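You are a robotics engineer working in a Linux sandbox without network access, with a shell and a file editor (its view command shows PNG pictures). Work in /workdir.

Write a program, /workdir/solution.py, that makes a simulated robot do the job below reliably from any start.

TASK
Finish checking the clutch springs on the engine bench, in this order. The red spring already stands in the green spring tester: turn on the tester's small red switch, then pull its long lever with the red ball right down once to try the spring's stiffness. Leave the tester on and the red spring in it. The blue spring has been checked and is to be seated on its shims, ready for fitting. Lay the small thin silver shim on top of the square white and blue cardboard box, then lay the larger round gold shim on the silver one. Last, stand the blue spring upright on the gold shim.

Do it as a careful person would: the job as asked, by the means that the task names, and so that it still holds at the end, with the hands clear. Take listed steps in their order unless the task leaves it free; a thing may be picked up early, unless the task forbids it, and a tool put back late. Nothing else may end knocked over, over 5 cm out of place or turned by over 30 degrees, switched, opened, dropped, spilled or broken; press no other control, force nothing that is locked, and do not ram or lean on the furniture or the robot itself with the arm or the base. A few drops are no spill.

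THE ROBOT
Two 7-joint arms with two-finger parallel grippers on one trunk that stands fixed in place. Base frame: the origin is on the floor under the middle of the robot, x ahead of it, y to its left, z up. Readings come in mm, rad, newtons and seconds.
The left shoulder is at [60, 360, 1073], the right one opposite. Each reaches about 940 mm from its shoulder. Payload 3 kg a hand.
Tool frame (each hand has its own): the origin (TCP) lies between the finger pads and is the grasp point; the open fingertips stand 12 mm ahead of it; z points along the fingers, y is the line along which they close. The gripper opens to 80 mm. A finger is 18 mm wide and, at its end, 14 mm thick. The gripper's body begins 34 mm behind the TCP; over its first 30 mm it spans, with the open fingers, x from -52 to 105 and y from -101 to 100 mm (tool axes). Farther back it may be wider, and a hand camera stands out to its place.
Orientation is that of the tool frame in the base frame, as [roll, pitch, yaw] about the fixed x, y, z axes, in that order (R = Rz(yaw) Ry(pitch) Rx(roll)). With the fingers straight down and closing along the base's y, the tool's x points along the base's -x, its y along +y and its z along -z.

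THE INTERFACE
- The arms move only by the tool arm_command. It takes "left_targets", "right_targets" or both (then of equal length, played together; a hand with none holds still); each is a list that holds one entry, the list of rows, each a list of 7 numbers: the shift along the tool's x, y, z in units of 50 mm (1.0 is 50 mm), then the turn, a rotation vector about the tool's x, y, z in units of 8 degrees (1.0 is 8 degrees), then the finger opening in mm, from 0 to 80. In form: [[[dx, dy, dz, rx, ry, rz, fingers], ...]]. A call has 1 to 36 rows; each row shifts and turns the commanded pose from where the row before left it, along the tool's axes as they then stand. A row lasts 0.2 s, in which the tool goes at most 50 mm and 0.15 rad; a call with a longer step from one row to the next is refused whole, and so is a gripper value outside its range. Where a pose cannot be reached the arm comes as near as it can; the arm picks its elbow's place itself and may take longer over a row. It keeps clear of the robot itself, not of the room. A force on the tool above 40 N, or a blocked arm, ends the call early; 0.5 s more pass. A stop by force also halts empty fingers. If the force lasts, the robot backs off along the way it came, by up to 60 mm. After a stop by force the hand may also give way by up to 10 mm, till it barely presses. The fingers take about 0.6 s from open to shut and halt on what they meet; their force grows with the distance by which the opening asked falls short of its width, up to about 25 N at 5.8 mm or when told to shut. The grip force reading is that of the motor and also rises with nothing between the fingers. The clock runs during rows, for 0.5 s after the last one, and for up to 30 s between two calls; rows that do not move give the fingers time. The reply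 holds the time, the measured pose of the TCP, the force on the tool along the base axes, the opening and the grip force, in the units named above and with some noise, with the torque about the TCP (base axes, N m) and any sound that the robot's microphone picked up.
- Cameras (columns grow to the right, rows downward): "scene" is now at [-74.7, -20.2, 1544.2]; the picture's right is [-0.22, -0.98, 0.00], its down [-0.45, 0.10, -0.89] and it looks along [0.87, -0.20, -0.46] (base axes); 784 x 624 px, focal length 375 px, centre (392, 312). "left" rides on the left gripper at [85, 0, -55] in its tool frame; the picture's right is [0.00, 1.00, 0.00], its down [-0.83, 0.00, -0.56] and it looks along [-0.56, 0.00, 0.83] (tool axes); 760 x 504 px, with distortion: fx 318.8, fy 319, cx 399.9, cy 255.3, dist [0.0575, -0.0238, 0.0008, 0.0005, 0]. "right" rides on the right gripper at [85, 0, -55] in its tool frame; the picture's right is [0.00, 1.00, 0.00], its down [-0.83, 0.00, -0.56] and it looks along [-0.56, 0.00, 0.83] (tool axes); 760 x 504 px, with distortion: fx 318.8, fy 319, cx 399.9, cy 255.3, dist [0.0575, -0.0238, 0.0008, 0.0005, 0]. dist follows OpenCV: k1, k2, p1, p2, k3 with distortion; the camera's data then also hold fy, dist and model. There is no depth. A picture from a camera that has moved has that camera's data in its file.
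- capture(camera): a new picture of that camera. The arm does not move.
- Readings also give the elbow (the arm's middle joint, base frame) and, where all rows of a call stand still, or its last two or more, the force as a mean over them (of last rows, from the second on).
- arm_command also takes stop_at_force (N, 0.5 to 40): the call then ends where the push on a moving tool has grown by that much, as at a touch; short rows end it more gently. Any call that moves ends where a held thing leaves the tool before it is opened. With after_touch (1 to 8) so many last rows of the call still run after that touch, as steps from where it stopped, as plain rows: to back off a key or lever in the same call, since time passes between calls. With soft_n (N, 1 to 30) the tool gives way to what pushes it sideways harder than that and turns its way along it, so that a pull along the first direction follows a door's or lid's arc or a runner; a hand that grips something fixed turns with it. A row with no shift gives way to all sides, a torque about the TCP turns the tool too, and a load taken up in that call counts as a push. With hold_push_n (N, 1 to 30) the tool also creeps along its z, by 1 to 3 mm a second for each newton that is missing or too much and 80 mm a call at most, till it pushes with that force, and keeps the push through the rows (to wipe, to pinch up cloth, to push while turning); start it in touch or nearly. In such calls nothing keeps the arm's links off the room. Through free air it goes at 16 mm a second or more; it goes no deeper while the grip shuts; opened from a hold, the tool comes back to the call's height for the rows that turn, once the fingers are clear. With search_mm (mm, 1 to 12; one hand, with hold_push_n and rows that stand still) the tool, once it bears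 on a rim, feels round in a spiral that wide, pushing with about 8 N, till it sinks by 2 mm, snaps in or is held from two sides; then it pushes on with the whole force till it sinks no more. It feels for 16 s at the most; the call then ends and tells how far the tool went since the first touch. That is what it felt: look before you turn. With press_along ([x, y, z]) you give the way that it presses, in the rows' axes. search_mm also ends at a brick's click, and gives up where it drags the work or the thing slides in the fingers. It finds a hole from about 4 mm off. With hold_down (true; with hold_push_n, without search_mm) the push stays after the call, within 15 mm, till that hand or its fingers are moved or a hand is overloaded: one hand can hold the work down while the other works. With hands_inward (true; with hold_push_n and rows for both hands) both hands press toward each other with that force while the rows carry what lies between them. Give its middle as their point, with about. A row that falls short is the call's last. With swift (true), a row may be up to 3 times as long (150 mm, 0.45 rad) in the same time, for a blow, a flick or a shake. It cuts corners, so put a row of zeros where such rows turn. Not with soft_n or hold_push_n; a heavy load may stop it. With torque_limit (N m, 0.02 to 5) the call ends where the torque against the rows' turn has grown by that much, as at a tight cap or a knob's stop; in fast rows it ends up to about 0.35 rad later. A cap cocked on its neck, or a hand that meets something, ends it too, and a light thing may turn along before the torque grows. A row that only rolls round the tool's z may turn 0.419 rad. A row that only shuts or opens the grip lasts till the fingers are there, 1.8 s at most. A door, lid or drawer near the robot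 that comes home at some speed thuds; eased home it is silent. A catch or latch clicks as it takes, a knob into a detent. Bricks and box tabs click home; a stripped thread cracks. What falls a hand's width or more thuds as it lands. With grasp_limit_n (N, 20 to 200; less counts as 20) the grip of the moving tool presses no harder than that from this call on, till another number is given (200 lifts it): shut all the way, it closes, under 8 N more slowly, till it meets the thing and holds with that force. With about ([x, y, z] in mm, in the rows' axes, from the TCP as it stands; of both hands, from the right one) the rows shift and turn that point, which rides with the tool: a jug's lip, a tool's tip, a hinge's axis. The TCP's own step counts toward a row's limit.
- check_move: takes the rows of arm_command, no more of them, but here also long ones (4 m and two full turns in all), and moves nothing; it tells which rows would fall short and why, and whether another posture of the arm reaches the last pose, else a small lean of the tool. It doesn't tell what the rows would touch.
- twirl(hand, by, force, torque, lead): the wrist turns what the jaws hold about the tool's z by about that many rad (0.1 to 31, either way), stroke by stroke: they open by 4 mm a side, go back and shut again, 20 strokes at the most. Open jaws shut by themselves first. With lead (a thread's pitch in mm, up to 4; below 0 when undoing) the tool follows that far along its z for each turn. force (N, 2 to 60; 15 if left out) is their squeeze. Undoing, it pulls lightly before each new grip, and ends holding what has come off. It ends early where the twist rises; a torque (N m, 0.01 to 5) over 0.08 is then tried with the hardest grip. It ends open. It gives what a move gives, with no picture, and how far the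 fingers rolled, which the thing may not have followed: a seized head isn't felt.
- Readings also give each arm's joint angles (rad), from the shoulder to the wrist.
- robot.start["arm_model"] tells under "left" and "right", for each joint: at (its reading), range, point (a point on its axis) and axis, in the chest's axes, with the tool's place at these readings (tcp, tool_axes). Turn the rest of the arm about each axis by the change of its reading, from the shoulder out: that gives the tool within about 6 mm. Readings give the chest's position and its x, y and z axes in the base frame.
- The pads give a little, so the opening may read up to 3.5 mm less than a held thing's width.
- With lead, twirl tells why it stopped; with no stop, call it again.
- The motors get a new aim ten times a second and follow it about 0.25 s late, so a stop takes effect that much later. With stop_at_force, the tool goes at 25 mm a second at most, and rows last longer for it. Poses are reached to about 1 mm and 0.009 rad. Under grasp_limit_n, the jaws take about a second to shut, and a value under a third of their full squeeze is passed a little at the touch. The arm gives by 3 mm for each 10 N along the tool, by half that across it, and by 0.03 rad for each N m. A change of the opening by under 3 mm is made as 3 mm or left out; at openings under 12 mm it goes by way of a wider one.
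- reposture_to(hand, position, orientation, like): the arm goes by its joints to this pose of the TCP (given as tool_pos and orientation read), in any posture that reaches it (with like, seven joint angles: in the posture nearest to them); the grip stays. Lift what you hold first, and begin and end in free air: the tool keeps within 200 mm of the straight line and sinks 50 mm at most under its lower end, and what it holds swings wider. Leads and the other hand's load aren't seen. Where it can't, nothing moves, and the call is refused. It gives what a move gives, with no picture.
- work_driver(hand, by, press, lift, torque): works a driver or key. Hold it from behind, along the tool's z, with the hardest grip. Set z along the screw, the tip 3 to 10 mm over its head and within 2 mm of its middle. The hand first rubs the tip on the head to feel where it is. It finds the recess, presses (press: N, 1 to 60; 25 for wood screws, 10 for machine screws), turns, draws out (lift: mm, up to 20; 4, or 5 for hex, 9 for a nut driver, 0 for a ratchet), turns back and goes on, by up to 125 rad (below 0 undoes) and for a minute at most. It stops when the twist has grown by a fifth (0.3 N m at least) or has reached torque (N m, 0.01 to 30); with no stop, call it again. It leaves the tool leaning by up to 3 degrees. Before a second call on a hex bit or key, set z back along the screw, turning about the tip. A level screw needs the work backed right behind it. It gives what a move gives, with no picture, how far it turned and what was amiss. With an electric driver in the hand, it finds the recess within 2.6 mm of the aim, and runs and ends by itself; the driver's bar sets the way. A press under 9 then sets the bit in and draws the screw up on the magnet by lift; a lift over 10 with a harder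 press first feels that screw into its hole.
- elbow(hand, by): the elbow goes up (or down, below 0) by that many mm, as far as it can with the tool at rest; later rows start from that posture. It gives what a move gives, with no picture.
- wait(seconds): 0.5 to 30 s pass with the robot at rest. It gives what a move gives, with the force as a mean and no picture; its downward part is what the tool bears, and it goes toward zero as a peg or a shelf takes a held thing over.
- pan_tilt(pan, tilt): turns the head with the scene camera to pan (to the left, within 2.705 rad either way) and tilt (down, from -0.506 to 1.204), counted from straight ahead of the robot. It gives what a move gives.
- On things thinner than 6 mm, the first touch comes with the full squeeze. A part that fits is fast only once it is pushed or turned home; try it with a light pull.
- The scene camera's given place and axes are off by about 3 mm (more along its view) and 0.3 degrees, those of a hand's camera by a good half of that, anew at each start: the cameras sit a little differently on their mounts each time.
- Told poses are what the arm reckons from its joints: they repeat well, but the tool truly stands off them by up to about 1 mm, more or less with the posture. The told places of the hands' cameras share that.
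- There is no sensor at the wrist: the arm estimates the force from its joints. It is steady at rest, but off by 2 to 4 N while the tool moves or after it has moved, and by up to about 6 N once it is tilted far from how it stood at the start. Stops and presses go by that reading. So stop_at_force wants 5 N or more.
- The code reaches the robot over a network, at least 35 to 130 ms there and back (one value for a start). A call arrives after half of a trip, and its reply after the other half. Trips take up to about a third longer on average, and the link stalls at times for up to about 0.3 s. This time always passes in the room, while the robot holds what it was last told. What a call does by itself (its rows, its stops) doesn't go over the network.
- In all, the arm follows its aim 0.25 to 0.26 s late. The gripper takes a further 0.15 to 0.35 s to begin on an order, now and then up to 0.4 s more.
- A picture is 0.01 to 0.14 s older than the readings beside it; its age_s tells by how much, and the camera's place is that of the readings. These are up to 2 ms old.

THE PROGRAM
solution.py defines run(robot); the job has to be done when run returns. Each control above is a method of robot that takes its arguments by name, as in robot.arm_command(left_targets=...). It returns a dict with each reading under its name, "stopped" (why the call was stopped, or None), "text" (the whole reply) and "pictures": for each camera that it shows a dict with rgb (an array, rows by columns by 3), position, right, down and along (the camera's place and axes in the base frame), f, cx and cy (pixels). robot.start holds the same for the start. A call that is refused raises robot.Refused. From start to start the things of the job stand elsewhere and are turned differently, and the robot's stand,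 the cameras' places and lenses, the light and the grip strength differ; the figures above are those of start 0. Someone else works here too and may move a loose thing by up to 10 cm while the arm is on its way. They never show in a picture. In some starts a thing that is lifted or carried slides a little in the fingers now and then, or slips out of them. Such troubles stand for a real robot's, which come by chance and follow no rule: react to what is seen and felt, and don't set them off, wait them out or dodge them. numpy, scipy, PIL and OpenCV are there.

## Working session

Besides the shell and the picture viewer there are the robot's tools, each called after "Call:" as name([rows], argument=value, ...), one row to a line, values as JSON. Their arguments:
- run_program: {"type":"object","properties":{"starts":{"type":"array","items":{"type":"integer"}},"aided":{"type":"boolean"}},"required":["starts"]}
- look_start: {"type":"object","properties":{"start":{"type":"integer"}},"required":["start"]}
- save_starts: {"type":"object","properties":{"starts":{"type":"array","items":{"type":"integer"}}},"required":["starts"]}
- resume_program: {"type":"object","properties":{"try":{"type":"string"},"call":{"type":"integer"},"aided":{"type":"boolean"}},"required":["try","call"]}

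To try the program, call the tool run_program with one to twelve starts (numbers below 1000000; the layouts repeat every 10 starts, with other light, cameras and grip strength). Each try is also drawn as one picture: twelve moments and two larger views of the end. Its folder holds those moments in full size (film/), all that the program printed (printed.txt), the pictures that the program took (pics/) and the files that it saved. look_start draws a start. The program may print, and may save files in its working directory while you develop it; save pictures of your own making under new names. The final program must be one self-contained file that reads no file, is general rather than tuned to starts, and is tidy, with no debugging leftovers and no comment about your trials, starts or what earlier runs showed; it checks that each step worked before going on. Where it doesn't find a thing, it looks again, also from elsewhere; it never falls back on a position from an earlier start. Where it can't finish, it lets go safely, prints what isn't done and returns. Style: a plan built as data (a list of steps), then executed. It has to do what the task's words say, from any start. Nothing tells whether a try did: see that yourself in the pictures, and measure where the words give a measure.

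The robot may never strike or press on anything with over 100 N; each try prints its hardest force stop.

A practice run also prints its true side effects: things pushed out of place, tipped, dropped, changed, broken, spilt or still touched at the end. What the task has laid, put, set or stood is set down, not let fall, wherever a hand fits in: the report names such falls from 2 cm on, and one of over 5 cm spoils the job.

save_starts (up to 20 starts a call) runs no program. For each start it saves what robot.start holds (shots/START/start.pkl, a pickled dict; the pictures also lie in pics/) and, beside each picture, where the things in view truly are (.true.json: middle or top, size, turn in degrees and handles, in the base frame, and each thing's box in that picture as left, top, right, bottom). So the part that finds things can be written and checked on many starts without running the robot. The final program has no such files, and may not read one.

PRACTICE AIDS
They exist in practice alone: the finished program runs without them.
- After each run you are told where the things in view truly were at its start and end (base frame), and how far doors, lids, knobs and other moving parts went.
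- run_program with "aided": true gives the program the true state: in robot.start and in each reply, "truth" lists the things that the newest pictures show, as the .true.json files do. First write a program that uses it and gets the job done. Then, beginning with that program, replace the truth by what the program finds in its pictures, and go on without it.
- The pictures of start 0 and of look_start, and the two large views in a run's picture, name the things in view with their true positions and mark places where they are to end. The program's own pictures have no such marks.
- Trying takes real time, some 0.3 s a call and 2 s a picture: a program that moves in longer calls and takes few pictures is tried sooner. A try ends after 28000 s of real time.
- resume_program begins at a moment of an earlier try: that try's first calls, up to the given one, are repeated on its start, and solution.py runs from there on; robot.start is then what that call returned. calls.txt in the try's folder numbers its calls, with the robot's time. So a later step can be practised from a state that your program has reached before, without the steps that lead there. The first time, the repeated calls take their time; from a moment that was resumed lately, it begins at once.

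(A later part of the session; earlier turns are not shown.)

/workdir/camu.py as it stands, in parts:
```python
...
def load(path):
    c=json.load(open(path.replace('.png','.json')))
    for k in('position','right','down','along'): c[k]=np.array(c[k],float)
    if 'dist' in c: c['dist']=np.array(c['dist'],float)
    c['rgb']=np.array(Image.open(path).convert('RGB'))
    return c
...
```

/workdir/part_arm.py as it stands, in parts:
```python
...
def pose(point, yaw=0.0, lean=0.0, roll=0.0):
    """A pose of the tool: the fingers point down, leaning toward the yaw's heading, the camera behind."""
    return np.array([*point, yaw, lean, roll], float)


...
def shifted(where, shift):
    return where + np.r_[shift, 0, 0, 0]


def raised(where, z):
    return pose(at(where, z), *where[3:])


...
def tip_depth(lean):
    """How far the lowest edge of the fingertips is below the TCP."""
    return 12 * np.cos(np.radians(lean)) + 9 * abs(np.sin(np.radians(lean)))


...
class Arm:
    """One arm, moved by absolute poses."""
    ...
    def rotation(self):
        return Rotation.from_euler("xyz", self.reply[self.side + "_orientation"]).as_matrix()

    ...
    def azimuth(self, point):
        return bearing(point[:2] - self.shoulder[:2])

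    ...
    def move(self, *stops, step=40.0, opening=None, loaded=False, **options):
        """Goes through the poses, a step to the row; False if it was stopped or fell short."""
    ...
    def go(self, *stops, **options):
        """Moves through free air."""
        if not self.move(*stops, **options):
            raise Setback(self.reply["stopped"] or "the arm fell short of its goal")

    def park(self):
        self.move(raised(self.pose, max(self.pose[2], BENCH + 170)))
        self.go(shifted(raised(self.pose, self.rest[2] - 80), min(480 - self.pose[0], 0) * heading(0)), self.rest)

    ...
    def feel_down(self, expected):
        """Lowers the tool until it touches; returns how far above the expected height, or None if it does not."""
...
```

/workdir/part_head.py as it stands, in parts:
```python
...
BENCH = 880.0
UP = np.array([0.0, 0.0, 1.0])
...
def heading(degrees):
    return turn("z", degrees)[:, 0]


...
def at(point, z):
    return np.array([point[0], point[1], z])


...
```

Call:
run_program(starts=[21,26])

```text
start 21: the program ran to its end; ended at 621 s after 371 calls; force stops 0; side effects: none; picture: runs/012_start21/film.png
truly, at the start (base frame, mm): spring tester switch middle [718.0, -170.0, 902.0], turned to 0.0 degrees (shut 0.0, open 90.0); spring tester lever middle [822.0, -165.0, 1183.0], turned to -0.0 degrees (shut 0.0, open 80.0); 2.00 mm valve shim middle [660.0, -137.0, 881.0], turned -149.0 degrees; clutch kit box middle [685.0, 92.0, 905.0], turned -132.0 degrees; ride height shim middle [482.0, 155.0, 883.0], turned -77.0 degrees; clutch spring middle [475.0, -101.0, 892.0], turned -7.0 degrees
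truly, at the end (base frame, mm): spring tester switch middle [718.0, -170.0, 902.0], turned to 90.0 degrees (shut 0.0, open 90.0); spring tester lever middle [822.0, -165.0, 1183.0], turned to -0.0 degrees (shut 0.0, open 80.0); 2.00 mm valve shim middle [687.0, 88.0, 931.0], turned 156.0 degrees; clutch kit box middle [685.0, 92.0, 905.0], turned -132.0 degrees; clutch spring middle [475.0, -101.0, 892.0], turned -7.0 degrees; spring tester ram middle [830.0, -120.0, 1069.0], slid to -0.0 (shut 0.0, open 55.0); upper coils middle [830.0, -120.0, 967.0], slid to -0.0 (shut 0.0, open 14.0); clutch spring middle [830.0, -120.0, 942.0], turned 90.0 degrees; upper coils middle [475.0, -101.0, 917.0], slid to -0.0 (shut 0.0, open 14.0); 2.85 drawer middle [992.0, 84.0, 1054.0], slid to -0.0 (shut 0.0, open 115.0); 2.55 drawer middle [992.0, 84.0, 981.0], slid to -0.0 (shut 0.0, open 115.0); 2.80 drawer middle [992.0, 182.0, 1054.0], slid to 0.0 (shut 0.0, open 115.0); 2.50 drawer middle [992.0, 182.0, 981.0], slid to 0.0 (shut 0.0, open 115.0); 3.15 drawer middle [992.0, 84.0, 1127.0], slid to 0.0 (shut 0.0, open 115.0); 2.25 drawer middle [992.0, 84.0, 908.0], slid to -0.0 (shut 0.0, open 115.0); 3.10 drawer middle [992.0, 182.0, 1127.0], slid to -0.0 (shut 0.0, open 115.0)
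truly, parts that move: spring tester switch turns from 0 (shut) to 90 (open) degrees: 0 at the start, 0 to 90 on the way, 90 at the end; spring tester lever turns from 0 (shut) to 80 (open) degrees: -0 at the start, -0 to 73.1 on the way, -0 at the end; upper coils slides from 0 (shut) to 14 (open) mm: -0 at the start, -0 to 14 on the way, -0 at the end; spring tester ram slides from 0 (shut) to 55 (open) mm: -0 at the start, -0 to 50.2 on the way, -0 at the end; keys drawer slides from 0 (shut) to 377 (open) mm: 0 at the start, 0 to 0 on the way, 0 at the end; spanners drawer slides from 0 (shut) to 377 (open) mm: 0 at the start, 0 to 0 on the way, 0 at the end; 2.55 drawer slides from 0 (shut) to 115 (open) mm: -0 at the start, -0 to -0 on the way, -0 at the end; 2.25 drawer slides from 0 (shut) to 115 (open) mm: -0 at the start, -0 to -0 on the way, -0 at the end
Trying again: stopped in row 5 (left hand): the held thing left the tool; the commanded pose is now the measured one
Trying again: what the gold shim is to rest on had moved
Trying again: stopped in row 7 (left hand): the held thing left the tool; the commanded pose is now the measured one
Trying again: stopped in row 23 (left hand): the held thing left the tool; the commanded pose is now the measured one
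Trying again: stopped in row 4 (left hand): the held thing left the tool; the commanded pose is now the measured one
Trying again: what the gold shim is to rest on had moved
Trying again: what the gold shim is to rest on had moved
Trying again: what the gold shim is to rest on had moved
Trying again: what the gold shim is to rest on had moved
Stopped: the gold shim could not be put in its place. Not done: lay the gold shim on the silver shim; stand the blue spring on the gold shim; take the left hand clear

start 26: the program ran to its end; ended at 565 s after 345 calls; force stops 0; side effects: shim was dropped, not set down; picture: runs/012_start26/film.png
truly, at the start (base frame, mm): spring tester switch middle [768.0, -120.0, 902.0], turned to 0.0 degrees (shut 0.0, open 90.0); spring tester lever middle [872.0, -115.0, 1183.0], turned to -0.0 degrees (shut 0.0, open 80.0); 2.00 mm valve shim middle [540.0, 45.0, 881.0], turned 93.0 degrees; clutch kit box middle [730.0, 227.0, 905.0], turned 25.0 degrees; ride height shim middle [589.0, 257.0, 883.0], turned -118.0 degrees; clutch spring middle [598.0, -11.0, 892.0], turned -168.0 degrees
truly, at the end (base frame, mm): spring tester switch middle [768.0, -120.0, 902.0], turned to 90.0 degrees (shut 0.0, open 90.0); spring tester lever middle [872.0, -115.0, 1183.0], turned to -0.0 degrees (shut 0.0, open 80.0); 2.00 mm valve shim middle [730.0, 230.0, 931.0], turned 109.0 degrees; clutch kit box middle [730.0, 227.0, 905.0], turned 25.0 degrees; ride height shim middle [601.0, -116.0, 883.0], turned -132.0 degrees; clutch spring middle [598.0, -11.0, 892.0], turned -168.0 degrees; ink pad middle [790.0, 446.0, 888.0], turned -90.0 degrees; upper coils middle [598.0, -11.0, 917.0], slid to -0.0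 (shut 0.0, open 14.0); valves drawer middle [687.0, 335.0, 724.0], slid to 0.0 (shut 0.0, open 377.0); 2.80 drawer middle [1042.0, 232.0, 1054.0], slid to 0.0 (shut 0.0, open 115.0); 2.50 drawer middle [1042.0, 232.0, 981.0], slid to 0.0 (shut 0.0, open 115.0); 2.85 drawer middle [1042.0, 134.0, 1054.0], slid to -0.0 (shut 0.0, open 115.0); 2.55 drawer middle [1042.0, 134.0, 981.0], slid to -0.0 (shut 0.0, open 115.0); 3.10 drawer middle [1042.0, 232.0, 1127.0], slid to -0.0 (shut 0.0, open 115.0); 2.75 drawer middle [1042.0, 331.0, 1054.0], slid to 0.0 (shut 0.0, open 115.0); 2.45 drawer middle [1042.0, 331.0, 981.0], slid to -0.0 (shut 0.0, open 115.0)
truly, parts that move: spring tester switch turns from 0 (shut) to 90 (open) degrees: 0 at the start, 0 to 90 on the way, 90 at the end; spring tester lever turns from 0 (shut) to 80 (open) degrees: -0 at the start, -0 to 73.1 on the way, -0 at the end; upper coils slides from 0 (shut) to 14 (open) mm: -0 at the start, -0 to 14 on the way, -0 at the end; spring tester ram slides from 0 (shut) to 55 (open) mm: -0 at the start, -0 to 50.2 on the way, -0 at the end; keys drawer slides from 0 (shut) to 377 (open) mm: 0 at the start, 0 to 0 on the way, 0 at the end; spanners drawer slides from 0 (shut) to 377 (open) mm: 0 at the start, 0 to 0 on the way, 0 at the end; 2.55 drawer slides from 0 (shut) to 115 (open) mm: -0 at the start, -0 to -0 on the way, -0 at the end; 2.25 drawer slides from 0 (shut) to 115 (open) mm: -0 at the start, -0 to -0 on the way, -0 at the end
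Trying again: stopped in row 1 (left hand): the held thing left the tool; the commanded pose is now the measured one
Trying again: what the gold shim is to rest on had moved
Trying again: stopped in row 13 (left hand): the held thing left the tool; the commanded pose is now the measured one
Trying again: what the gold shim is to rest on had moved
Trying again: stopped in row 13 (left hand): the held thing left the tool; the commanded pose is now the measured one
Trying again: stopped in row 8 (left hand): the held thing left the tool; the commanded pose is now the measured one
Trying again: what the gold shim is to rest on had moved
Trying again: stopped in row 21 (left hand): the held thing left the tool; the commanded pose is now the measured one
Trying again: what the gold shim is to rest on had moved
Stopped: the gold shim could not be put in its place. Not done: lay the gold shim on the silver shim; stand the blue spring on the gold shim; take the left hand clear
```

```bash
cd /workdir && cut -c1-170 runs/012_start21/trace.txt | head -62; echo; grep -n "STOP\|^grip 0\|feel_down" runs/012_start26/trace.txt | cut -c1-90 | head -60
```

```text
find_layout  -> P([ 733. -170.  880.] 1.5)
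measure P([ 733. -170.  880.] 0.6) -> True
is_on  -> True
lever_state  -> [66.55,22.65]
lever_state  -> [67.17,23.24]
lever_state  -> [67.85,24.80]
lever_state  -> [68.11,24.14]
lever_state  -> [68.58,24.47]
lever_state  -> [68.96,25.29]
lever_state  -> [69.40,25.36]
lever_state  -> [69.85,25.79]
lever_state  -> [70.37,27.52]
lever_state  -> [70.96,27.69]
lever_state  -> [71.40,27.74]
lever_state  -> [71.76,29.69]
lever_state  -> [72.31,29.29]
lever_state  -> [72.76,30.96]
lever_state  -> [73.18,30.93]
lever_state  -> [73.41,32.23]
lever_state  -> [73.52,36.17]
find_layout  -> P([686.  87. 880.] 228.0)
find_things  -> None
recognise silver shim view11 [ 658. -143.  881.] 30 -> S([ 658. -138.  881.] up 0.53)
plan_grasp silver shim view11 -> [ 658.  -138.   892.    20.2    0.     0. ]
recognise silver shim view12 [ 658. -138.  881.] 15 -> S([ 661.  -138.5  881. ] up 0.53)
feel_down 892.00 -> 0.50
grip 0 -> 23.50
find_layout  -> P([688.  89. 880.] 227.5)
find_seat silver shim view13 [686.  87. 930.] -> [686.  87. 930.]
in_hand view13 -> [708.   74.6 946.6]
feel_down 942.40 -> -0.20
grip 40.00 -> 40.30
lower_and_release [686.8  89.5 942.4 -23.6   0.    0. ] -> None
recognise silver shim view14 [686.  87. 930.] 35 -> S([685.5  88.  931. ] up 0.60)
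inspect silver shim [686.  87. 930.] -> None
recognise gold shim view15 [480. 149. 883.] 30 -> S([481.  153.5 883. ] up 0.88)
plan_grasp gold shim view15 -> [481.  153.5 892.  -11.1   0.    0. ]
recognise gold shim view16 [481.  153.5 883. ] 15 -> S([482.  153.5 883. ] up 0.87)
feel_down 892.00 -> 0.40
grip 0 -> 38.10
find_seat gold shim view17 [685.5  88.  932. ] -> None
find_seat gold shim view18 [685.5  88.  932. ] -> None
STOP [ 499.8   86.8 1150.3] stopped in row 5 (left hand): the held thing left the tool; the commanded pose is now the measured one
free_spot raised Setback('stopped in row 5 (left hand): the held thing left the tool; the commanded pose is now the measured one')
recognise gold shim view20 [499.8  86.8 880. ] 30 -> S([510.3 113.3 883. ] up 0.85)
plan_grasp gold shim view20 -> [510.3 113.3 892.  -28.7   0.    0. ]
recognise gold shim view21 [510.3 113.3 883. ] 15 -> S([511.3 113.3 883. ] up 0.80)
feel_down 892.00 -> 0.60
grip 0 -> 37.70
find_seat gold shim view22 [685.5  88.  932. ] -> None
find_seat gold shim view23 [685.5  88.  932. ] -> None
free_spot [<<run_path>.Arm object at 0x7f8ea75b5a90>,<<run_path>.Arm object at 0x7f8ea75b5a90>] -> [571.9 283.2 880. ]
feel_down 892.00 -> 0.50
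grip 56.00 -> 55.60
lower_and_release [572.  283.2 892.   -8.5   0.    0. ] -> None
find_layout  -> P([686.  87. 880.] 228.0)
recognise silver shim view29 [685.5  88.  931. ] 30 -> S([685.   87.5 931. ] up 0.62)
plan_grasp silver shim view29 -> [685.   87.5 942.  -23.6   0.    0. ]
recognise silver shim view30 [685.   87.5 931. ] 15 -> S([685.5  88.5 931. ] up 0.60)
feel_down 942.00 -> 0.20
grip 0 -> 23.00
find_layout  -> P([688.  89. 880.] 227.0)

27:feel_down 892.00 -> 0.40
28:grip 0 -> 22.80
32:feel_down 941.90 -> 0.30
40:feel_down 893.92 -> 0.38
41:grip 0 -> 38.40
42:STOP [589.3 255.2 913.6] stopped in row 1 (left hand): the held thing left the tool; th
46:feel_down 893.14 -> 0.36
47:grip 0 -> 38.40
51:feel_down 893.14 -> 0.46
58:feel_down 942.00 -> 0.30
59:grip 0 -> 22.80
63:feel_down 942.10 -> 0.70
71:feel_down 892.00 -> 0.40
72:grip 0 -> 38.40
76:STOP [ 600.2 -116.2  912.4] stopped in row 13 (left hand): the held thing left the tool
80:feel_down 892.00 -> 0.40
81:grip 0 -> 37.40
85:feel_down 892.00 -> 4.80
92:feel_down 942.00 -> 0.10
93:grip 0 -> 22.80
97:feel_down 942.50 -> 0.40
105:feel_down 892.00 -> 0.40
106:grip 0 -> 37.40
110:STOP [ 599.7 -115.   911.7] stopped in row 13 (left hand): the held thing left the too
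114:feel_down 892.00 -> 0.40
115:grip 0 -> 37.40
119:STOP [ 575.1 -105.9 1024. ] stopped in row 8 (left hand): the held thing left the tool
123:feel_down 892.00 -> 0.60
124:grip 0 -> 37.40
128:feel_down 892.00 -> 4.70
135:feel_down 942.00 -> 0.20
136:grip 0 -> 22.80
140:feel_down 941.90 -> 0.80
148:feel_down 892.00 -> 0.40
149:grip 0 -> 37.40
150:STOP [749.8 224.1 961.3] stopped in row 21 (left hand): the held thing left the tool; 
154:feel_down 944.00 -> -1.80
155:grip 0 -> 37.70
159:feel_down 890.60 -> 6.50
166:feel_down 942.00 -> 0.30
167:grip 0 -> 22.80
171:feel_down 942.50 -> 0.20
```

```bash
cd /workdir && ls runs/012_start21/pics | sed -n '18,24p'; cat mont.py; python3 mont.py v/a.png 2 0.8 $(ls runs/012_start21/pics/*.png | grep -v /000_ | sed -n '16p;17p;18p;22p')
```

```text
027_right.png
060_right.json
060_right.png
067_left.json
067_left.png
069_left.json
069_left.png
import sys
from PIL import Image, ImageDraw
out=sys.argv[1]; cols=int(sys.argv[2]); sc=float(sys.argv[3]); fs=sys.argv[4:]
ims=[Image.open(f).convert('RGB') for f in fs]
w=int(max(i.width for i in ims)*sc); h=int(max(i.height for i in ims)*sc)
W=Image.new('RGB',(w*cols,h*((len(ims)+cols-1)//cols)))
for k,(i,f) in enumerate(zip(ims,fs)):
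    j=i.resize((int(i.width*sc),int(i.height*sc)),Image.LANCZOS); ImageDraw.Draw(j).text((3,3),'/'.join(f.split('/')[-3:]),fill=(255,0,255))
    W.paste(j,(w*(k%cols),h*(k//cols)))
W.save(out)
```

View /workdir/v/a.png

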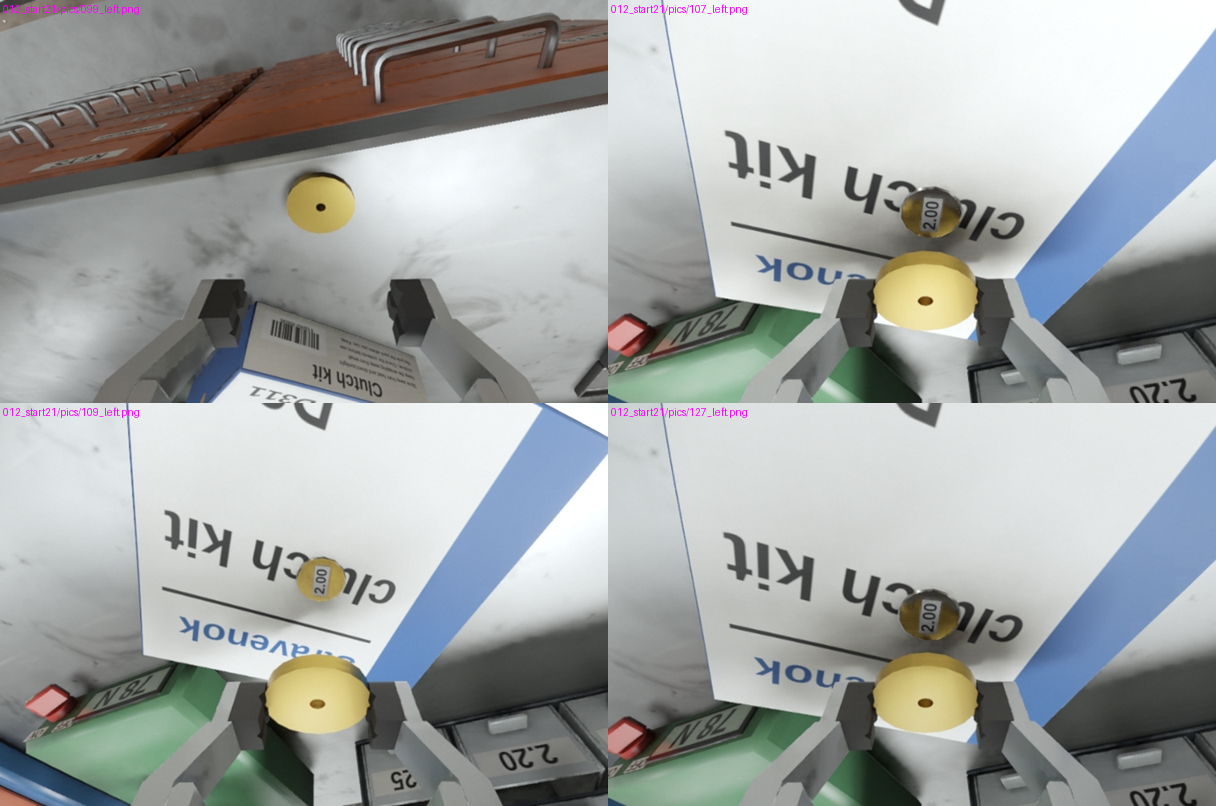

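```bash
cd /workdir && cat > exp1.py <<'E'

np.set_printoptions(precision=1, suppress=True, linewidth=200)
def run(robot):
    L=Arm(robot,'left'); L.park()
    L.go(pose([500,170,1150],0,8)); r=robot.capture(camera='left')
    def tr(n='ride height shim'):
        r=robot.capture(camera='left')
        return [t for t in r['truth'] if t['name']==n][0]
    for lean,off,grip in ((0,0,0),(8,4,0),(0,0,35),(0,4,0)):
        c=np.array(tr()['centre']); yaw=L.azimuth(c)
        g=pose(at(c,BENCH+tip_depth(lean))-(12*np.sin(np.radians(lean))-off)*heading(yaw),yaw,lean)
        L.go(raised(L.pose,1000),raised(g,1000),raised(g,915),opening=56); L.feel_down(g[2]); w=L.grip(grip)
        L.go(shifted(L.pose,8*UP),step=8)
        def st(tag):
            t=tr(); print(tag,'t=%.0f'%L.reply['t'],'w',L.width,L.reply['left_grip_force'],L.rotation.T@(np.array(t['centre'])-L.position),t.get('tilt'),end=' | ')
        print('\nlean',lean,'off',off,'grip',grip,end=': ')
        st('lift')
        for i in range(2):
            L.reply=robot.wait(seconds=12); st('wait')
        for i in range(3):
            p=L.pose
            ok=L.move(shifted(p,25*UP),shifted(p,25*UP+100*heading(yaw+90)),shifted(p,25*UP),p,step=25); st('move')
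            if not ok: break
        print('touch',L.feel_down(g[2])); L.grip(56); L.go(raised(L.pose,1000))
E
cat part_head.py part_vision.py part_arm.py exp1.py > solution.py
```

```text
(no output)
```

Call:
run_program(starts=[1,21], aided=true)

```text
start 1: the program ran to its end; ended at 200 s after 85 calls; force stops 0; side effects: none; picture: runs/013_start1/film.png
truly, at the start (base frame, mm): spring tester switch middle [718.0, -170.0, 902.0], turned to 0.0 degrees (shut 0.0, open 90.0); spring tester lever middle [822.0, -165.0, 1183.0], turned to -0.0 degrees (shut 0.0, open 80.0); 2.00 mm valve shim middle [660.0, -137.0, 881.0], turned -149.0 degrees; clutch kit box middle [685.0, 92.0, 905.0], turned -132.0 degrees; ride height shim middle [482.0, 155.0, 883.0], turned -77.0 degrees; clutch spring middle [475.0, -101.0, 892.0], turned -7.0 degrees
truly, at the end (base frame, mm): spring tester switch middle [718.0, -170.0, 902.0], turned to 0.0 degrees (shut 0.0, open 90.0); spring tester lever middle [822.0, -165.0, 1183.0], turned to -0.0 degrees (shut 0.0, open 80.0); 2.00 mm valve shim middle [660.0, -137.0, 881.0], turned -149.0 degrees; clutch kit box middle [685.0, 92.0, 905.0], turned -132.0 degrees; ride height shim middle [501.0, 192.0, 883.0], turned -80.0 degrees; clutch spring middle [475.0, -101.0, 892.0], turned -7.0 degrees; upper coils middle [475.0, -101.0, 917.0], slid to -0.0 (shut 0.0, open 14.0); valves drawer middle [637.0, 285.0, 724.0], slid to 0.0 (shut 0.0, open 377.0); ink pad middle [716.0, 440.0, 888.0], turned -90.0 degrees; job card pad middle [526.0, 520.0, 884.0], turned -94.0 degrees; buckets drawer middle [637.0, 285.0, 638.0], slid to 0.0 (shut 0.0, open 377.0); rubber stamp middle [726.0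, 570.0, 919.0], turned -90.0 degrees
truly, parts that move: spring tester switch turns from 0 (shut) to 90 (open) degrees: 0 at the start, 0 to 0 on the way, 0 at the end; spring tester lever turns from 0 (shut) to 80 (open) degrees: -0 at the start, -0 to -0 on the way, -0 at the end; upper coils slides from 0 (shut) to 14 (open) mm: -0 at the start, -0 to -0 on the way, -0 at the end; spring tester ram slides from 0 (shut) to 55 (open) mm: -0 at the start, -0 to -0 on the way, -0 at the end; valves drawer slides from 0 (shut) to 377 (open) mm: 0 at the start, 0 to 0 on the way, 0 at the end; buckets drawer slides from 0 (shut) to 377 (open) mm: 0 at the start, 0 to 0 on the way, 0 at the end; cams drawer slides from 0 (shut) to 377 (open) mm: 0 at the start, 0 to 0 on the way, 0 at the end

lean 0 off 0 grip 0: lift t=18 w 38.4 37.4 [-0.2 -0.3  8.9] 0 | wait t=30 w 38.4 36.5 [-0.1 -0.4  8.9] 0 | wait t=43 w 38.4 36.9 [-0.1 -0.4  8.9] 0 | move t=46 w 38.4 36.6 [-0.2  0.4  8.7] 0 | move t=49 w 38.4 37.0 [0.2 0.2 9.1] 0 | move t=52 w 38.4 36.6 [-0.1  0.6  9.4] 0 | touch 0.10000000000002274

lean 8 off 4 grip 0: lift t=66 w 38.1 37.0 [ 3.6 -0.4  9.1] 1 | wait t=79 w 38.1 37.3 [ 3.7 -0.2  9.5] 1 | wait t=92 w 38.1 37.4 [ 3.7 -0.2  9.5] 1 | move t=95 w 38.1 36.9 [ 3.1 -0.1 10.5] 1 | move t=98 w 38.1 36.6 [ 3.8 -0.3 10. ] 1 | move t=101 w 38.1 36.9 [3.9 0.4 9.5] 1 | touch 0.3642252664606076

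lean 0 off 0 grip 35: lift t=116 w 38.4 21.5 [ 0.6 -0.3  9.2] 0 | wait t=129 w 38.4 20.6 [-0.   0.2  9.4] 0 | wait t=141 w 38.4 20.8 [-0.   0.2  9.4] 0 | move t=143 w 34.6 0.0 [  1.  -37.8  42.7] 0 | touch 5.899999999999977

lean 0 off 4 grip 0: lift t=160 w 37.4 37.1 [ 4.3 -0.   9. ] 0 | wait t=172 w 37.4 36.8 [ 4.3 -0.   9. ] 0 | wait t=185 w 37.4 37.0 [ 4.3 -0.   9. ] 0 | move t=188 w 37.4 37.0 [ 4.7 -0.3  9.4] 0 | move t=191 w 37.4 36.9 [5.2 0.2 9.1] 0 | move t=194 w 37.4 36.9 [4.9 0.4 9.5] 0 | touch 0.10000000000002274

start 21: the program ran to its end; ended at 203 s after 86 calls; force stops 0; side effects: none; picture: runs/013_start21/film.png
truly, at the start (base frame, mm): spring tester switch middle [718.0, -170.0, 902.0], turned to 0.0 degrees (shut 0.0, open 90.0); spring tester lever middle [822.0, -165.0, 1183.0], turned to -0.0 degrees (shut 0.0, open 80.0); 2.00 mm valve shim middle [660.0, -137.0, 881.0], turned -149.0 degrees; clutch kit box middle [685.0, 92.0, 905.0], turned -132.0 degrees; ride height shim middle [482.0, 155.0, 883.0], turned -77.0 degrees; clutch spring middle [475.0, -101.0, 892.0], turned -7.0 degrees
truly, at the end (base frame, mm): spring tester switch middle [718.0, -170.0, 902.0], turned to 0.0 degrees (shut 0.0, open 90.0); spring tester lever middle [822.0, -165.0, 1183.0], turned to -0.0 degrees (shut 0.0, open 80.0); 2.00 mm valve shim middle [660.0, -137.0, 881.0], turned -149.0 degrees; clutch kit box middle [685.0, 92.0, 905.0], turned -132.0 degrees; ride height shim middle [498.0, 185.0, 883.0], turned -85.0 degrees; clutch spring middle [475.0, -101.0, 892.0], turned -7.0 degrees; upper coils middle [475.0, -101.0, 917.0], slid to -0.0 (shut 0.0, open 14.0); valves drawer middle [637.0, 285.0, 724.0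], slid to 0.0 (shut 0.0, open 377.0); ink pad middle [716.0, 440.0, 888.0], turned -90.0 degrees; job card pad middle [526.0, 520.0, 884.0], turned -94.0 degrees; buckets drawer middle [637.0, 285.0, 638.0], slid to 0.0 (shut 0.0, open 377.0); upper coils middle [830.0, -120.0, 967.0], slid to -0.0 (shut 0.0, open 14.0)
truly, parts that move: spring tester switch turns from 0 (shut) to 90 (open) degrees: 0 at the start, 0 to 0 on the way, 0 at the end; spring tester lever turns from 0 (shut) to 80 (open) degrees: -0 at the start, -0 to -0 on the way, -0 at the end; upper coils slides from 0 (shut) to 14 (open) mm: -0 at the start, -0 to -0 on the way, -0 at the end; spring tester ram slides from 0 (shut) to 55 (open) mm: -0 at the start, -0 to -0 on the way, -0 at the end; valves drawer slides from 0 (shut) to 377 (open) mm: 0 at the start, 0 to 0 on the way, 0 at the end; buckets drawer slides from 0 (shut) to 377 (open) mm: 0 at the start, 0 to 0 on the way, 0 at the end; cams drawer slides from 0 (shut) to 377 (open) mm: 0 at the start, 0 to 0 on the way, 0 at the end; gaskets drawer slides from 0 (shut) to 377 (open) mm: 0 at the start, 0 to 0 on the way, 0 at the end

lean 0 off 0 grip 0: lift t=18 w 38.4 28.1 [-0.1 -0.   9. ] 0 | wait t=31 w 38.4 27.9 [-0.1  0.1  9. ] 0 | wait t=44 w 38.4 28.0 [-0.1  0.1  9. ] 0 | move t=47 w 38.4 28.0 [0.3 0.6 9.3] 0 | move t=50 w 38.4 28.1 [0.6 0.7 9.5] 0 | move t=53 w 37.8 26.2 [0.1 0.7 9.3] 0 | touch 0.39999999999997726

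lean 8 off 4 grip 0: lift t=68 w 37.7 27.6 [ 3.6 -0.2 10.4] 0 | wait t=81 w 37.7 27.6 [ 3.6 -0.2 10.5] 0 | wait t=93 w 37.7 27.7 [ 3.6 -0.2 10.5] 0 | move t=96 w 37.7 28.0 [ 3.3  0.9 10.5] 0 | move t=98 w 27.7 0.1 [  7.6 -37.8  42.9] 0 | touch 0.26422526646058486

lean 0 off 0 grip 35: lift t=114 w 38.1 18.2 [-0.1 -0.   9.1] 1 | wait t=126 w 38.1 18.7 [-0.1 -0.   9.4] 0 | wait t=139 w 38.1 18.2 [-0.1 -0.   9.4] 0 | move t=142 w 38.1 18.5 [-0.2  0.   9.6] 0 | move t=145 w 38.1 17.7 [0.3 1.1 9.9] 1 | move t=148 w 38.1 17.8 [0.3 0.6 9.7] 0 | touch 0.7000000000000455

lean 0 off 4 grip 0: lift t=162 w 37.9 28.4 [ 5.3 -0.4  9.1] 0 | wait t=175 w 37.9 27.6 [ 4.4 -0.   9. ] 0 | wait t=187 w 37.9 27.9 [4.4 0.1 9. ] 0 | move t=191 w 37.9 27.6 [5.3 0.5 9.5] 0 | move t=194 w 37.9 27.5 [5.5 0.6 9.3] 0 | move t=197 w 37.9 27.5 [5.2 0.4 9.1] 0 | touch 0.6000000000000227
```

```bash
cd /workdir && python3 - <<'E'
from PIL import Image
import glob
a=Image.open('runs/012_start21/pics/107_left.png').crop((290,290,510,450)).resize((880,640),Image.LANCZOS)
b=Image.open('runs/012_start21/pics/099_left.png').crop((220,330,340,450)).resize((640,640),Image.LANCZOS)
W=Image.new('RGB',(1520,640)); W.paste(a,(0,0)); W.paste(b,(880,0)); W.save('v/a.png')
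E
grep -n "slip\|slid" runs/009_start*/printed.txt | head; cat runs/009_start{2,7,9,3}/printed.txt | cut -c1-200; ls runs/013_start1
```

```text
2.00 mm  z0 893.5 w 22.9 22.9 tilt 0 | w 0.0 tilt 0 | 2.00 mm  z0 943.3 w 22.9 22.9 tilt 1 | w 0.0 tilt 0 | ride hei z0 893.3 w 38.5 38.5 tilt 1 | w 38.5 tilt 1 | dz 0.0 [ 0.  0. 30.]
clutch s z0 903.2 w 33.7 24.4 tilt 0 | w 24.4 tilt 0 | dz 1.3 [ 3.  1. 45.]
2.00 mm  z0 893.4 w 23.2 23.2 tilt 0 | w 23.2 tilt 1 | dz -0.2 [ 0.  0. 26.]
ride hei z0 893.4 w 38.1 38.1 tilt 0 | w 38.1 tilt 0 | dz -0.2 [ 0.  0. 30.]
clutch s z0 903.2 w 24.6 0.0 tilt 90 | clutch s z0 902.5 w 24.3 24.3 tilt 90 | w 24.3 tilt 90 | dz 0.8 [ 1.  0. 45.]
2.00 mm  z0 893.0 w 23.1 23.1 tilt 0 | w 23.1 tilt 1 | dz 2.0 [-5.  2. 26.]
ride hei z0 892.9 w 38.5 38.5 tilt 0 | w 38.5 tilt 0 | dz 0.1 [ 1.  0. 30.]
clutch s z0 903.1 w 32.1 32.1 tilt 0 | w 24.9 tilt 2 | dz 1.3 [ 1.  0. 45.]
2.00 mm  z0 893.5 w 23.0 23.0 tilt 0 | w 23.0 tilt 0 | dz -0.1 [ 0.  0. 26.]
ride hei z0 893.4 w 38.2 38.2 tilt 0 | w 37.8 tilt 0 | dz 0.1 [ 1.  0. 30.]
clutch s z0 902.6 w 24.8 24.8 tilt 0 | w 24.8 tilt 0 | dz -0.2 [ 1.  0. 45.]
calls.txt
film
film.png
pics
printed.txt
solution.py
```

View /workdir/v/a.png

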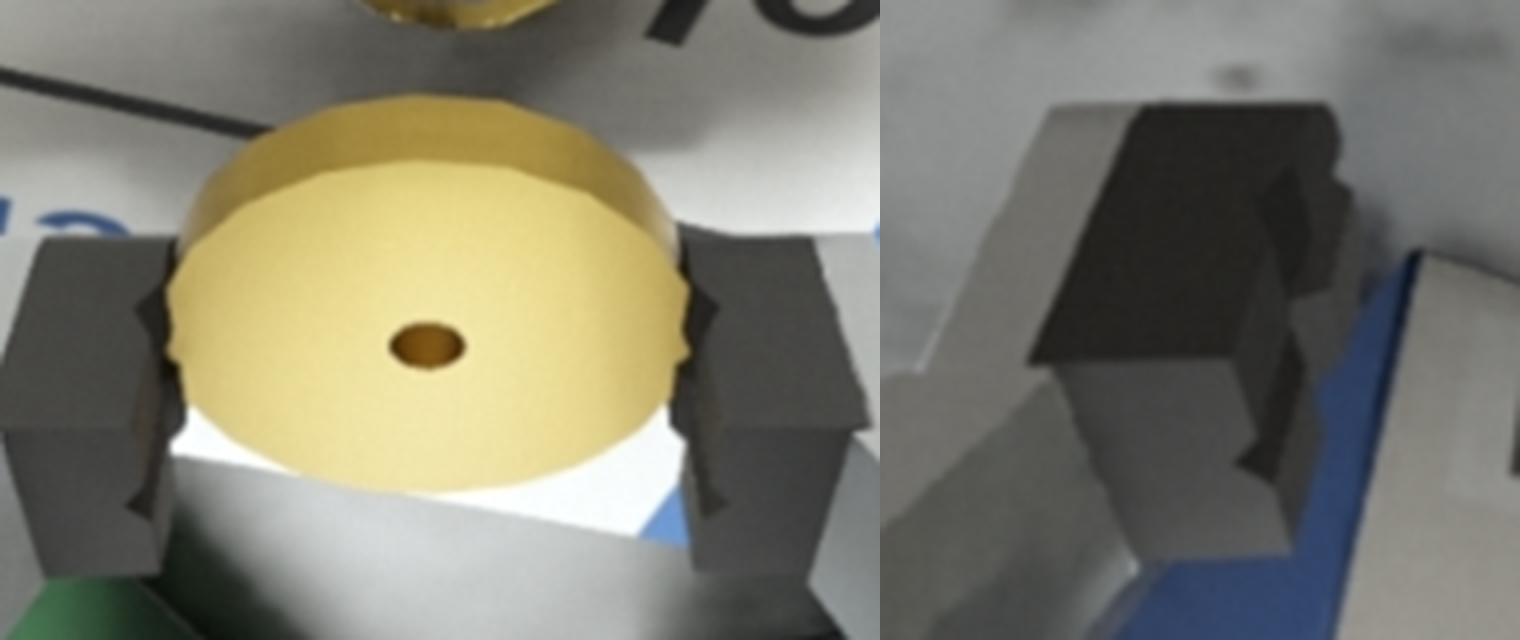

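```bash
cd /workdir && sed -n '44,52p;78,86p;120,128p' runs/012_start26/trace.txt | cut -c1-120; python3 - <<'E'
from PIL import Image, ImageDraw
import glob,pickle
fs=sorted(f for f in glob.glob('runs/012_start26/pics/*.png') if '/000_' not in f)
P=pickle.load(open('runs/012_start26/poses.pkl','rb'))
sel=[(i+1,f,p) for i,(f,p) in enumerate(zip(fs,P)) if 36<p[2]<39.5]
W=Image.new('RGB',(220*7,170*((len(sel)+6)//7)))
for k,(i,f,p) in enumerate(sel):
    a=Image.open(f).crop((290,270,510,440)); ImageDraw.Draw(a).text((3,3),f'{i} w{p[2]} z{p[0][2]:.0f}',fill=(255,0,255)); W.paste(a,(220*(k%7),170*(k//7)))
W.save('v/a.png')
E
```

```text
plan_grasp gold shim view17 -> [590.5 254.4 893.1  18.6   8.    0. ]
recognise gold shim view18 [588.3 253.7 883. ] 15 -> S([589.8 253.7 883. ] up 0.74)
feel_down 893.14 -> 0.36
grip 0 -> 38.40
find_seat gold shim view19 [727. 228. 932.] -> None
find_seat gold shim view20 [727. 228. 932.] -> None
free_spot [<<run_path>.Arm object at 0x7fbe9adbda90>,<<run_path>.Arm object at 0x7fbe9adbda90>] -> [ 600.  -115.5  880. 
feel_down 893.14 -> 0.46
grip 56.00 -> 56.40
plan_grasp gold shim view36 -> [ 599.7 -116.7  892.   -41.5    0.     0. ]
recognise gold shim view37 [ 599.7 -116.7  883. ] 15 -> S([ 600.2 -116.7  883. ] up 0.85)
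feel_down 892.00 -> 0.40
grip 0 -> 37.40
find_seat gold shim view38 [730.  228.5 932. ] -> None
find_seat gold shim view39 [730.  228.5 932. ] -> None
free_spot [<<run_path>.Arm object at 0x7fbe9adbda90>,<<run_path>.Arm object at 0x7fbe9adbda90>] -> [ 600.  -115.5  880. 
feel_down 892.00 -> 4.80
grip 56.00 -> 56.40
recognise gold shim view61 [ 575.1 -105.9  880. ] 30 -> S([ 562.1 -103.4  883. ] up 0.75)
plan_grasp gold shim view61 -> [ 562.1 -103.4  892.   -57.7    0.     0. ]
recognise gold shim view62 [ 562.1 -103.4  883. ] 15 -> S([ 562.1 -103.4  883. ] up 0.82)
feel_down 892.00 -> 0.60
grip 0 -> 37.40
find_seat gold shim view63 [728.5 229.  932. ] -> None
find_seat gold shim view64 [728.5 229.  932. ] -> None
free_spot [<<run_path>.Arm object at 0x7fbe9adbda90>,<<run_path>.Arm object at 0x7fbe9adbda90>] -> [ 600.  -115.5  880. 
feel_down 892.00 -> 4.70
```

View /workdir/v/a.png

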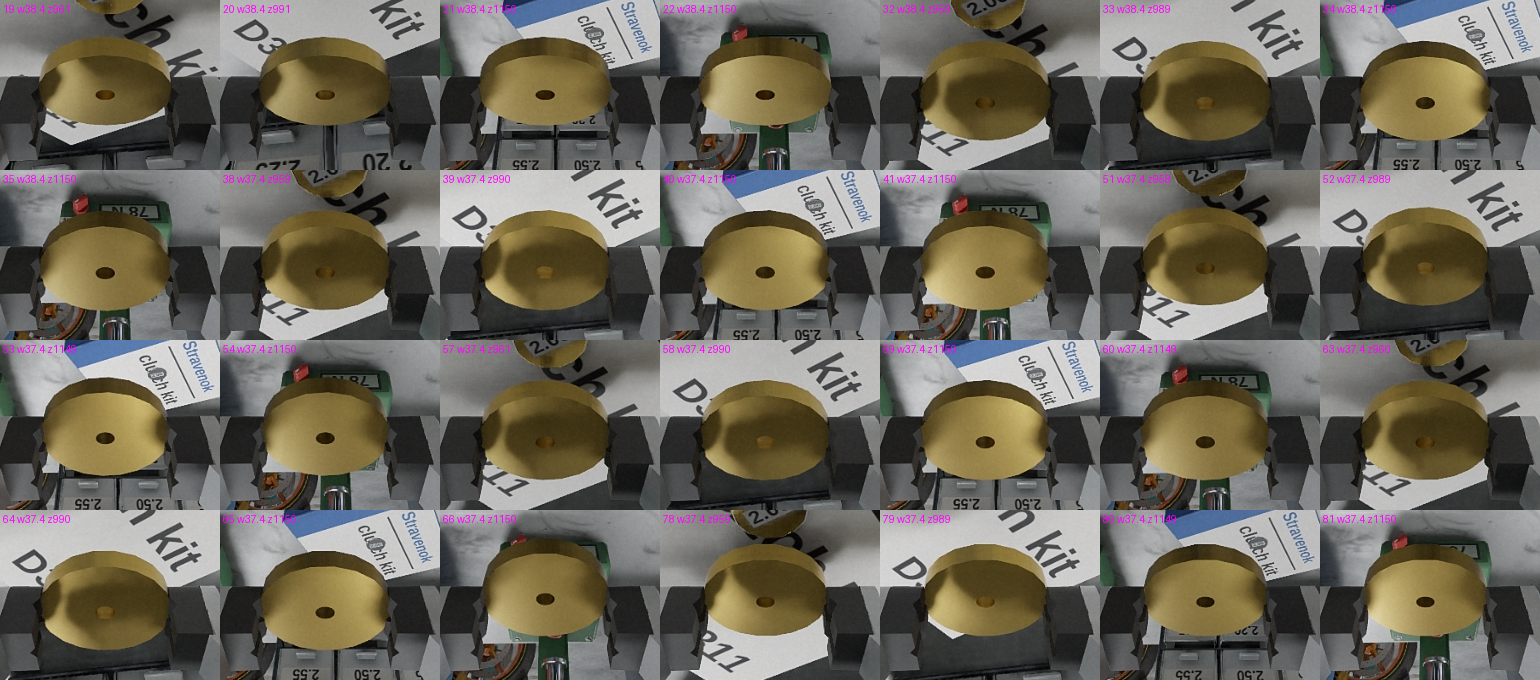

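```bash
cd /workdir && cat > exp2.py <<'E'

np.set_printoptions(precision=1, suppress=True, linewidth=200)
def run(robot):
    L=Arm(robot,'left'); L.park()
    L.go(pose([500,0,1150],0,8)); r=robot.capture(camera='left')
    def tr(n='clutch spring'):
        r=robot.capture(camera='left')
        return min([t for t in r['truth'] if t['name']==n],key=lambda t:t['centre'][0])
    t=tr(); c=np.array(t['centre']); yaw=L.azimuth(c); yaw+=(t['yaw']-yaw+45)%90-45
    print(t); print(tr('upper coils'))
    g=pose(at(c,BENCH+23),yaw,0)
    L.go(raised(L.pose,1000),raised(g,1000),raised(g,950),opening=54)
    for z in (52,45,14,23):
        L.go(raised(g,BENCH+z),step=10) if z>20 else None
        if z>20: print('z',z,'w',L.grip(0)); L.grip(54)
    L.grip(0); L.go(shifted(L.pose,25*UP),step=8)
    last=None
    for i in range(16):
        p=L.pose; d=[heading(0)*-80,heading(90)*40,UP*60][i%3]
        ok=L.move(shifted(p,d),p,shifted(p,d),p,step=25)
        t=tr(); now=L.rotation.T@(np.array(t['centre'])-L.position)
        if last is None or np.abs(now-last).max()>1.3: print(i,'t=%.0f'%L.reply['t'],'w',L.width,now,t.get('tilt'),ok)
        last=now
        if not ok: break
E
cat part_head.py part_vision.py part_arm.py exp2.py > solution.py
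```

```text
(no output)
```

Call:
run_program(starts=[26,1], aided=true)

```text
start 26: the program ran to its end; ended at 79 s after 50 calls; force stops 0; side effects: clutch spring coil is still touched; picture: runs/014_start26/film.png
truly, at the start (base frame, mm): spring tester switch middle [768.0, -120.0, 902.0], turned to 0.0 degrees (shut 0.0, open 90.0); spring tester lever middle [872.0, -115.0, 1183.0], turned to -0.0 degrees (shut 0.0, open 80.0); 2.00 mm valve shim middle [540.0, 45.0, 881.0], turned 93.0 degrees; clutch kit box middle [730.0, 227.0, 905.0], turned 25.0 degrees; ride height shim middle [589.0, 257.0, 883.0], turned -118.0 degrees; clutch spring middle [598.0, -11.0, 892.0], turned -168.0 degrees
truly, at the end (base frame, mm): spring tester switch middle [768.0, -120.0, 902.0], turned to 0.0 degrees (shut 0.0, open 90.0); spring tester lever middle [872.0, -115.0, 1183.0], turned to -0.0 degrees (shut 0.0, open 80.0); 2.00 mm valve shim middle [540.0, 45.0, 881.0], turned 93.0 degrees; clutch kit box middle [730.0, 227.0, 905.0], turned 25.0 degrees; ride height shim middle [589.0, 257.0, 883.0], turned -118.0 degrees; clutch spring middle [601.0, -24.0, 893.0], turned -168.0 degrees; upper coils middle [601.0, -24.0, 918.0], slid to -0.0 (shut 0.0, open 14.0); clutch spring middle [880.0, -70.0, 942.0], turned 90.0 degrees; upper coils middle [880.0, -70.0, 967.0], slid to -0.0 (shut 0.0, open 14.0); keys drawer middle [687.0, -235.0, 724.0], slid to 0.0 (shut 0.0, open 377.0); spring tester ram middle [880.0, -70.0, 1069.0], slid to -0.0 (shut 0.0, open 55.0); spanners drawer middle [687.0, -235.0, 638.0], slid to 0.0 (shut 0.0, open 377.0); cylinder head middle [633.0, -420.0, 925.0], turned 98.0 degrees; valves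 drawer middle [687.0, 335.0, 724.0], slid to 0.0 (shut 0.0, open 377.0); gauges drawer middle [687.0, -235.0, 551.0], slid to 0.0 (shut 0.0, open 377.0)
truly, parts that move: spring tester switch turns from 0 (shut) to 90 (open) degrees: 0 at the start, 0 to 0 on the way, 0 at the end; spring tester lever turns from 0 (shut) to 80 (open) degrees: -0 at the start, -0 to -0 on the way, -0 at the end; upper coils slides from 0 (shut) to 14 (open) mm: -0 at the start, -0 to -0 on the way, -0 at the end; spring tester ram slides from 0 (shut) to 55 (open) mm: -0 at the start, -0 to -0 on the way, -0 at the end; keys drawer slides from 0 (shut) to 377 (open) mm: 0 at the start, 0 to 0 on the way, 0 at the end; spanners drawer slides from 0 (shut) to 377 (open) mm: 0 at the start, 0 to 0 on the way, 0 at the end; valves drawer slides from 0 (shut) to 377 (open) mm: 0 at the start, 0 to 0 on the way, 0 at the end; gauges drawer slides from 0 (shut) to 377 (open) mm: 0 at the start, 0 to 0 on the way, 0 at the end
{'name': 'clutch spring', 'centre': [598.0, -11.0, 892.0], 'size': [25.0, 25.0, 25.0], 'yaw': -168.0, 'tilt': 0, 'foot_top_z': [880.0, 905.0], 'handles': [[598.0, -11.0, 896.0]]}
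{'name': 'upper coils', 'centre': [598.0, -11.0, 917.0], 'moves': 'slides', 'axis': [0.0, 0.0, -1.0], 'now': -0.0, 'shut_open': [0.0, 14.0]}
z 52 w 24.1
z 45 w 24.1
z 23 w 24.5
0 t=31 w 24.5 [-0.2 -0.3 10.3] 0 True
7 t=53 w 24.1 [ 5.8  0.6 35.5] 1 True
13 t=72 w 24.1 [-13.2  -0.4  35.5] 1 True

start 1: the program ran to its end; ended at 79 s after 50 calls; force stops 0; side effects: none; picture: runs/014_start1/film.png
truly, at the start (base frame, mm): spring tester switch middle [718.0, -170.0, 902.0], turned to 0.0 degrees (shut 0.0, open 90.0); spring tester lever middle [822.0, -165.0, 1183.0], turned to -0.0 degrees (shut 0.0, open 80.0); 2.00 mm valve shim middle [660.0, -137.0, 881.0], turned -149.0 degrees; clutch kit box middle [685.0, 92.0, 905.0], turned -132.0 degrees; ride height shim middle [482.0, 155.0, 883.0], turned -77.0 degrees; clutch spring middle [475.0, -101.0, 892.0], turned -7.0 degrees
truly, at the end (base frame, mm): spring tester switch middle [718.0, -170.0, 902.0], turned to 0.0 degrees (shut 0.0, open 90.0); spring tester lever middle [822.0, -165.0, 1183.0], turned to -0.0 degrees (shut 0.0, open 80.0); 2.00 mm valve shim middle [660.0, -137.0, 881.0], turned -149.0 degrees; clutch kit box middle [685.0, 92.0, 905.0], turned -132.0 degrees; ride height shim middle [482.0, 155.0, 883.0], turned -77.0 degrees; clutch spring middle [525.0, -82.0, 892.0], turned -4.0 degrees; upper coils middle [525.0, -82.0, 917.0], slid to -0.0 (shut 0.0, open 14.0); keys drawer middle [637.0, -285.0, 724.0], slid to 0.0 (shut 0.0, open 377.0); clutch spring middle [830.0, -120.0, 942.0], turned 90.0 degrees; upper coils middle [830.0, -120.0, 967.0], slid to -0.0 (shut 0.0, open 14.0); spanners drawer middle [637.0, -285.0, 638.0], slid to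 0.0 (shut 0.0, open 377.0); spring tester ram middle [830.0, -120.0, 1069.0], slid to -0.0 (shut 0.0, open 55.0); cylinder head middle [583.0, -470.0, 925.0], turned 98.0 degrees; gauges drawer middle [637.0, -285.0, 551.0], slid to 0.0 (shut 0.0, open 377.0)
truly, parts that move: spring tester switch turns from 0 (shut) to 90 (open) degrees: 0 at the start, 0 to 0 on the way, 0 at the end; spring tester lever turns from 0 (shut) to 80 (open) degrees: -0 at the start, -0 to -0 on the way, -0 at the end; upper coils slides from 0 (shut) to 14 (open) mm: -0 at the start, -0 to -0 on the way, -0 at the end; spring tester ram slides from 0 (shut) to 55 (open) mm: -0 at the start, -0 to -0 on the way, -0 at the end; keys drawer slides from 0 (shut) to 377 (open) mm: 0 at the start, 0 to 0 on the way, 0 at the end; spanners drawer slides from 0 (shut) to 377 (open) mm: 0 at the start, 0 to 0 on the way, 0 at the end; gauges drawer slides from 0 (shut) to 377 (open) mm: 0 at the start, 0 to 0 on the way, 0 at the end
{'name': 'clutch spring', 'centre': [475.0, -101.0, 892.0], 'size': [25.0, 25.0, 25.0], 'yaw': -7.0, 'tilt': 0, 'foot_top_z': [880.0, 905.0], 'handles': [[475.0, -101.0, 896.0]]}
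{'name': 'upper coils', 'centre': [475.0, -101.0, 917.0], 'moves': 'slides', 'axis': [0.0, 0.0, -1.0], 'now': -0.0, 'shut_open': [0.0, 14.0]}
z 52 w 0.0
z 45 w 0.0
z 23 w 0.0
0 t=30 w 0.0 [-46.9  24.8  35.5] 0 True
```

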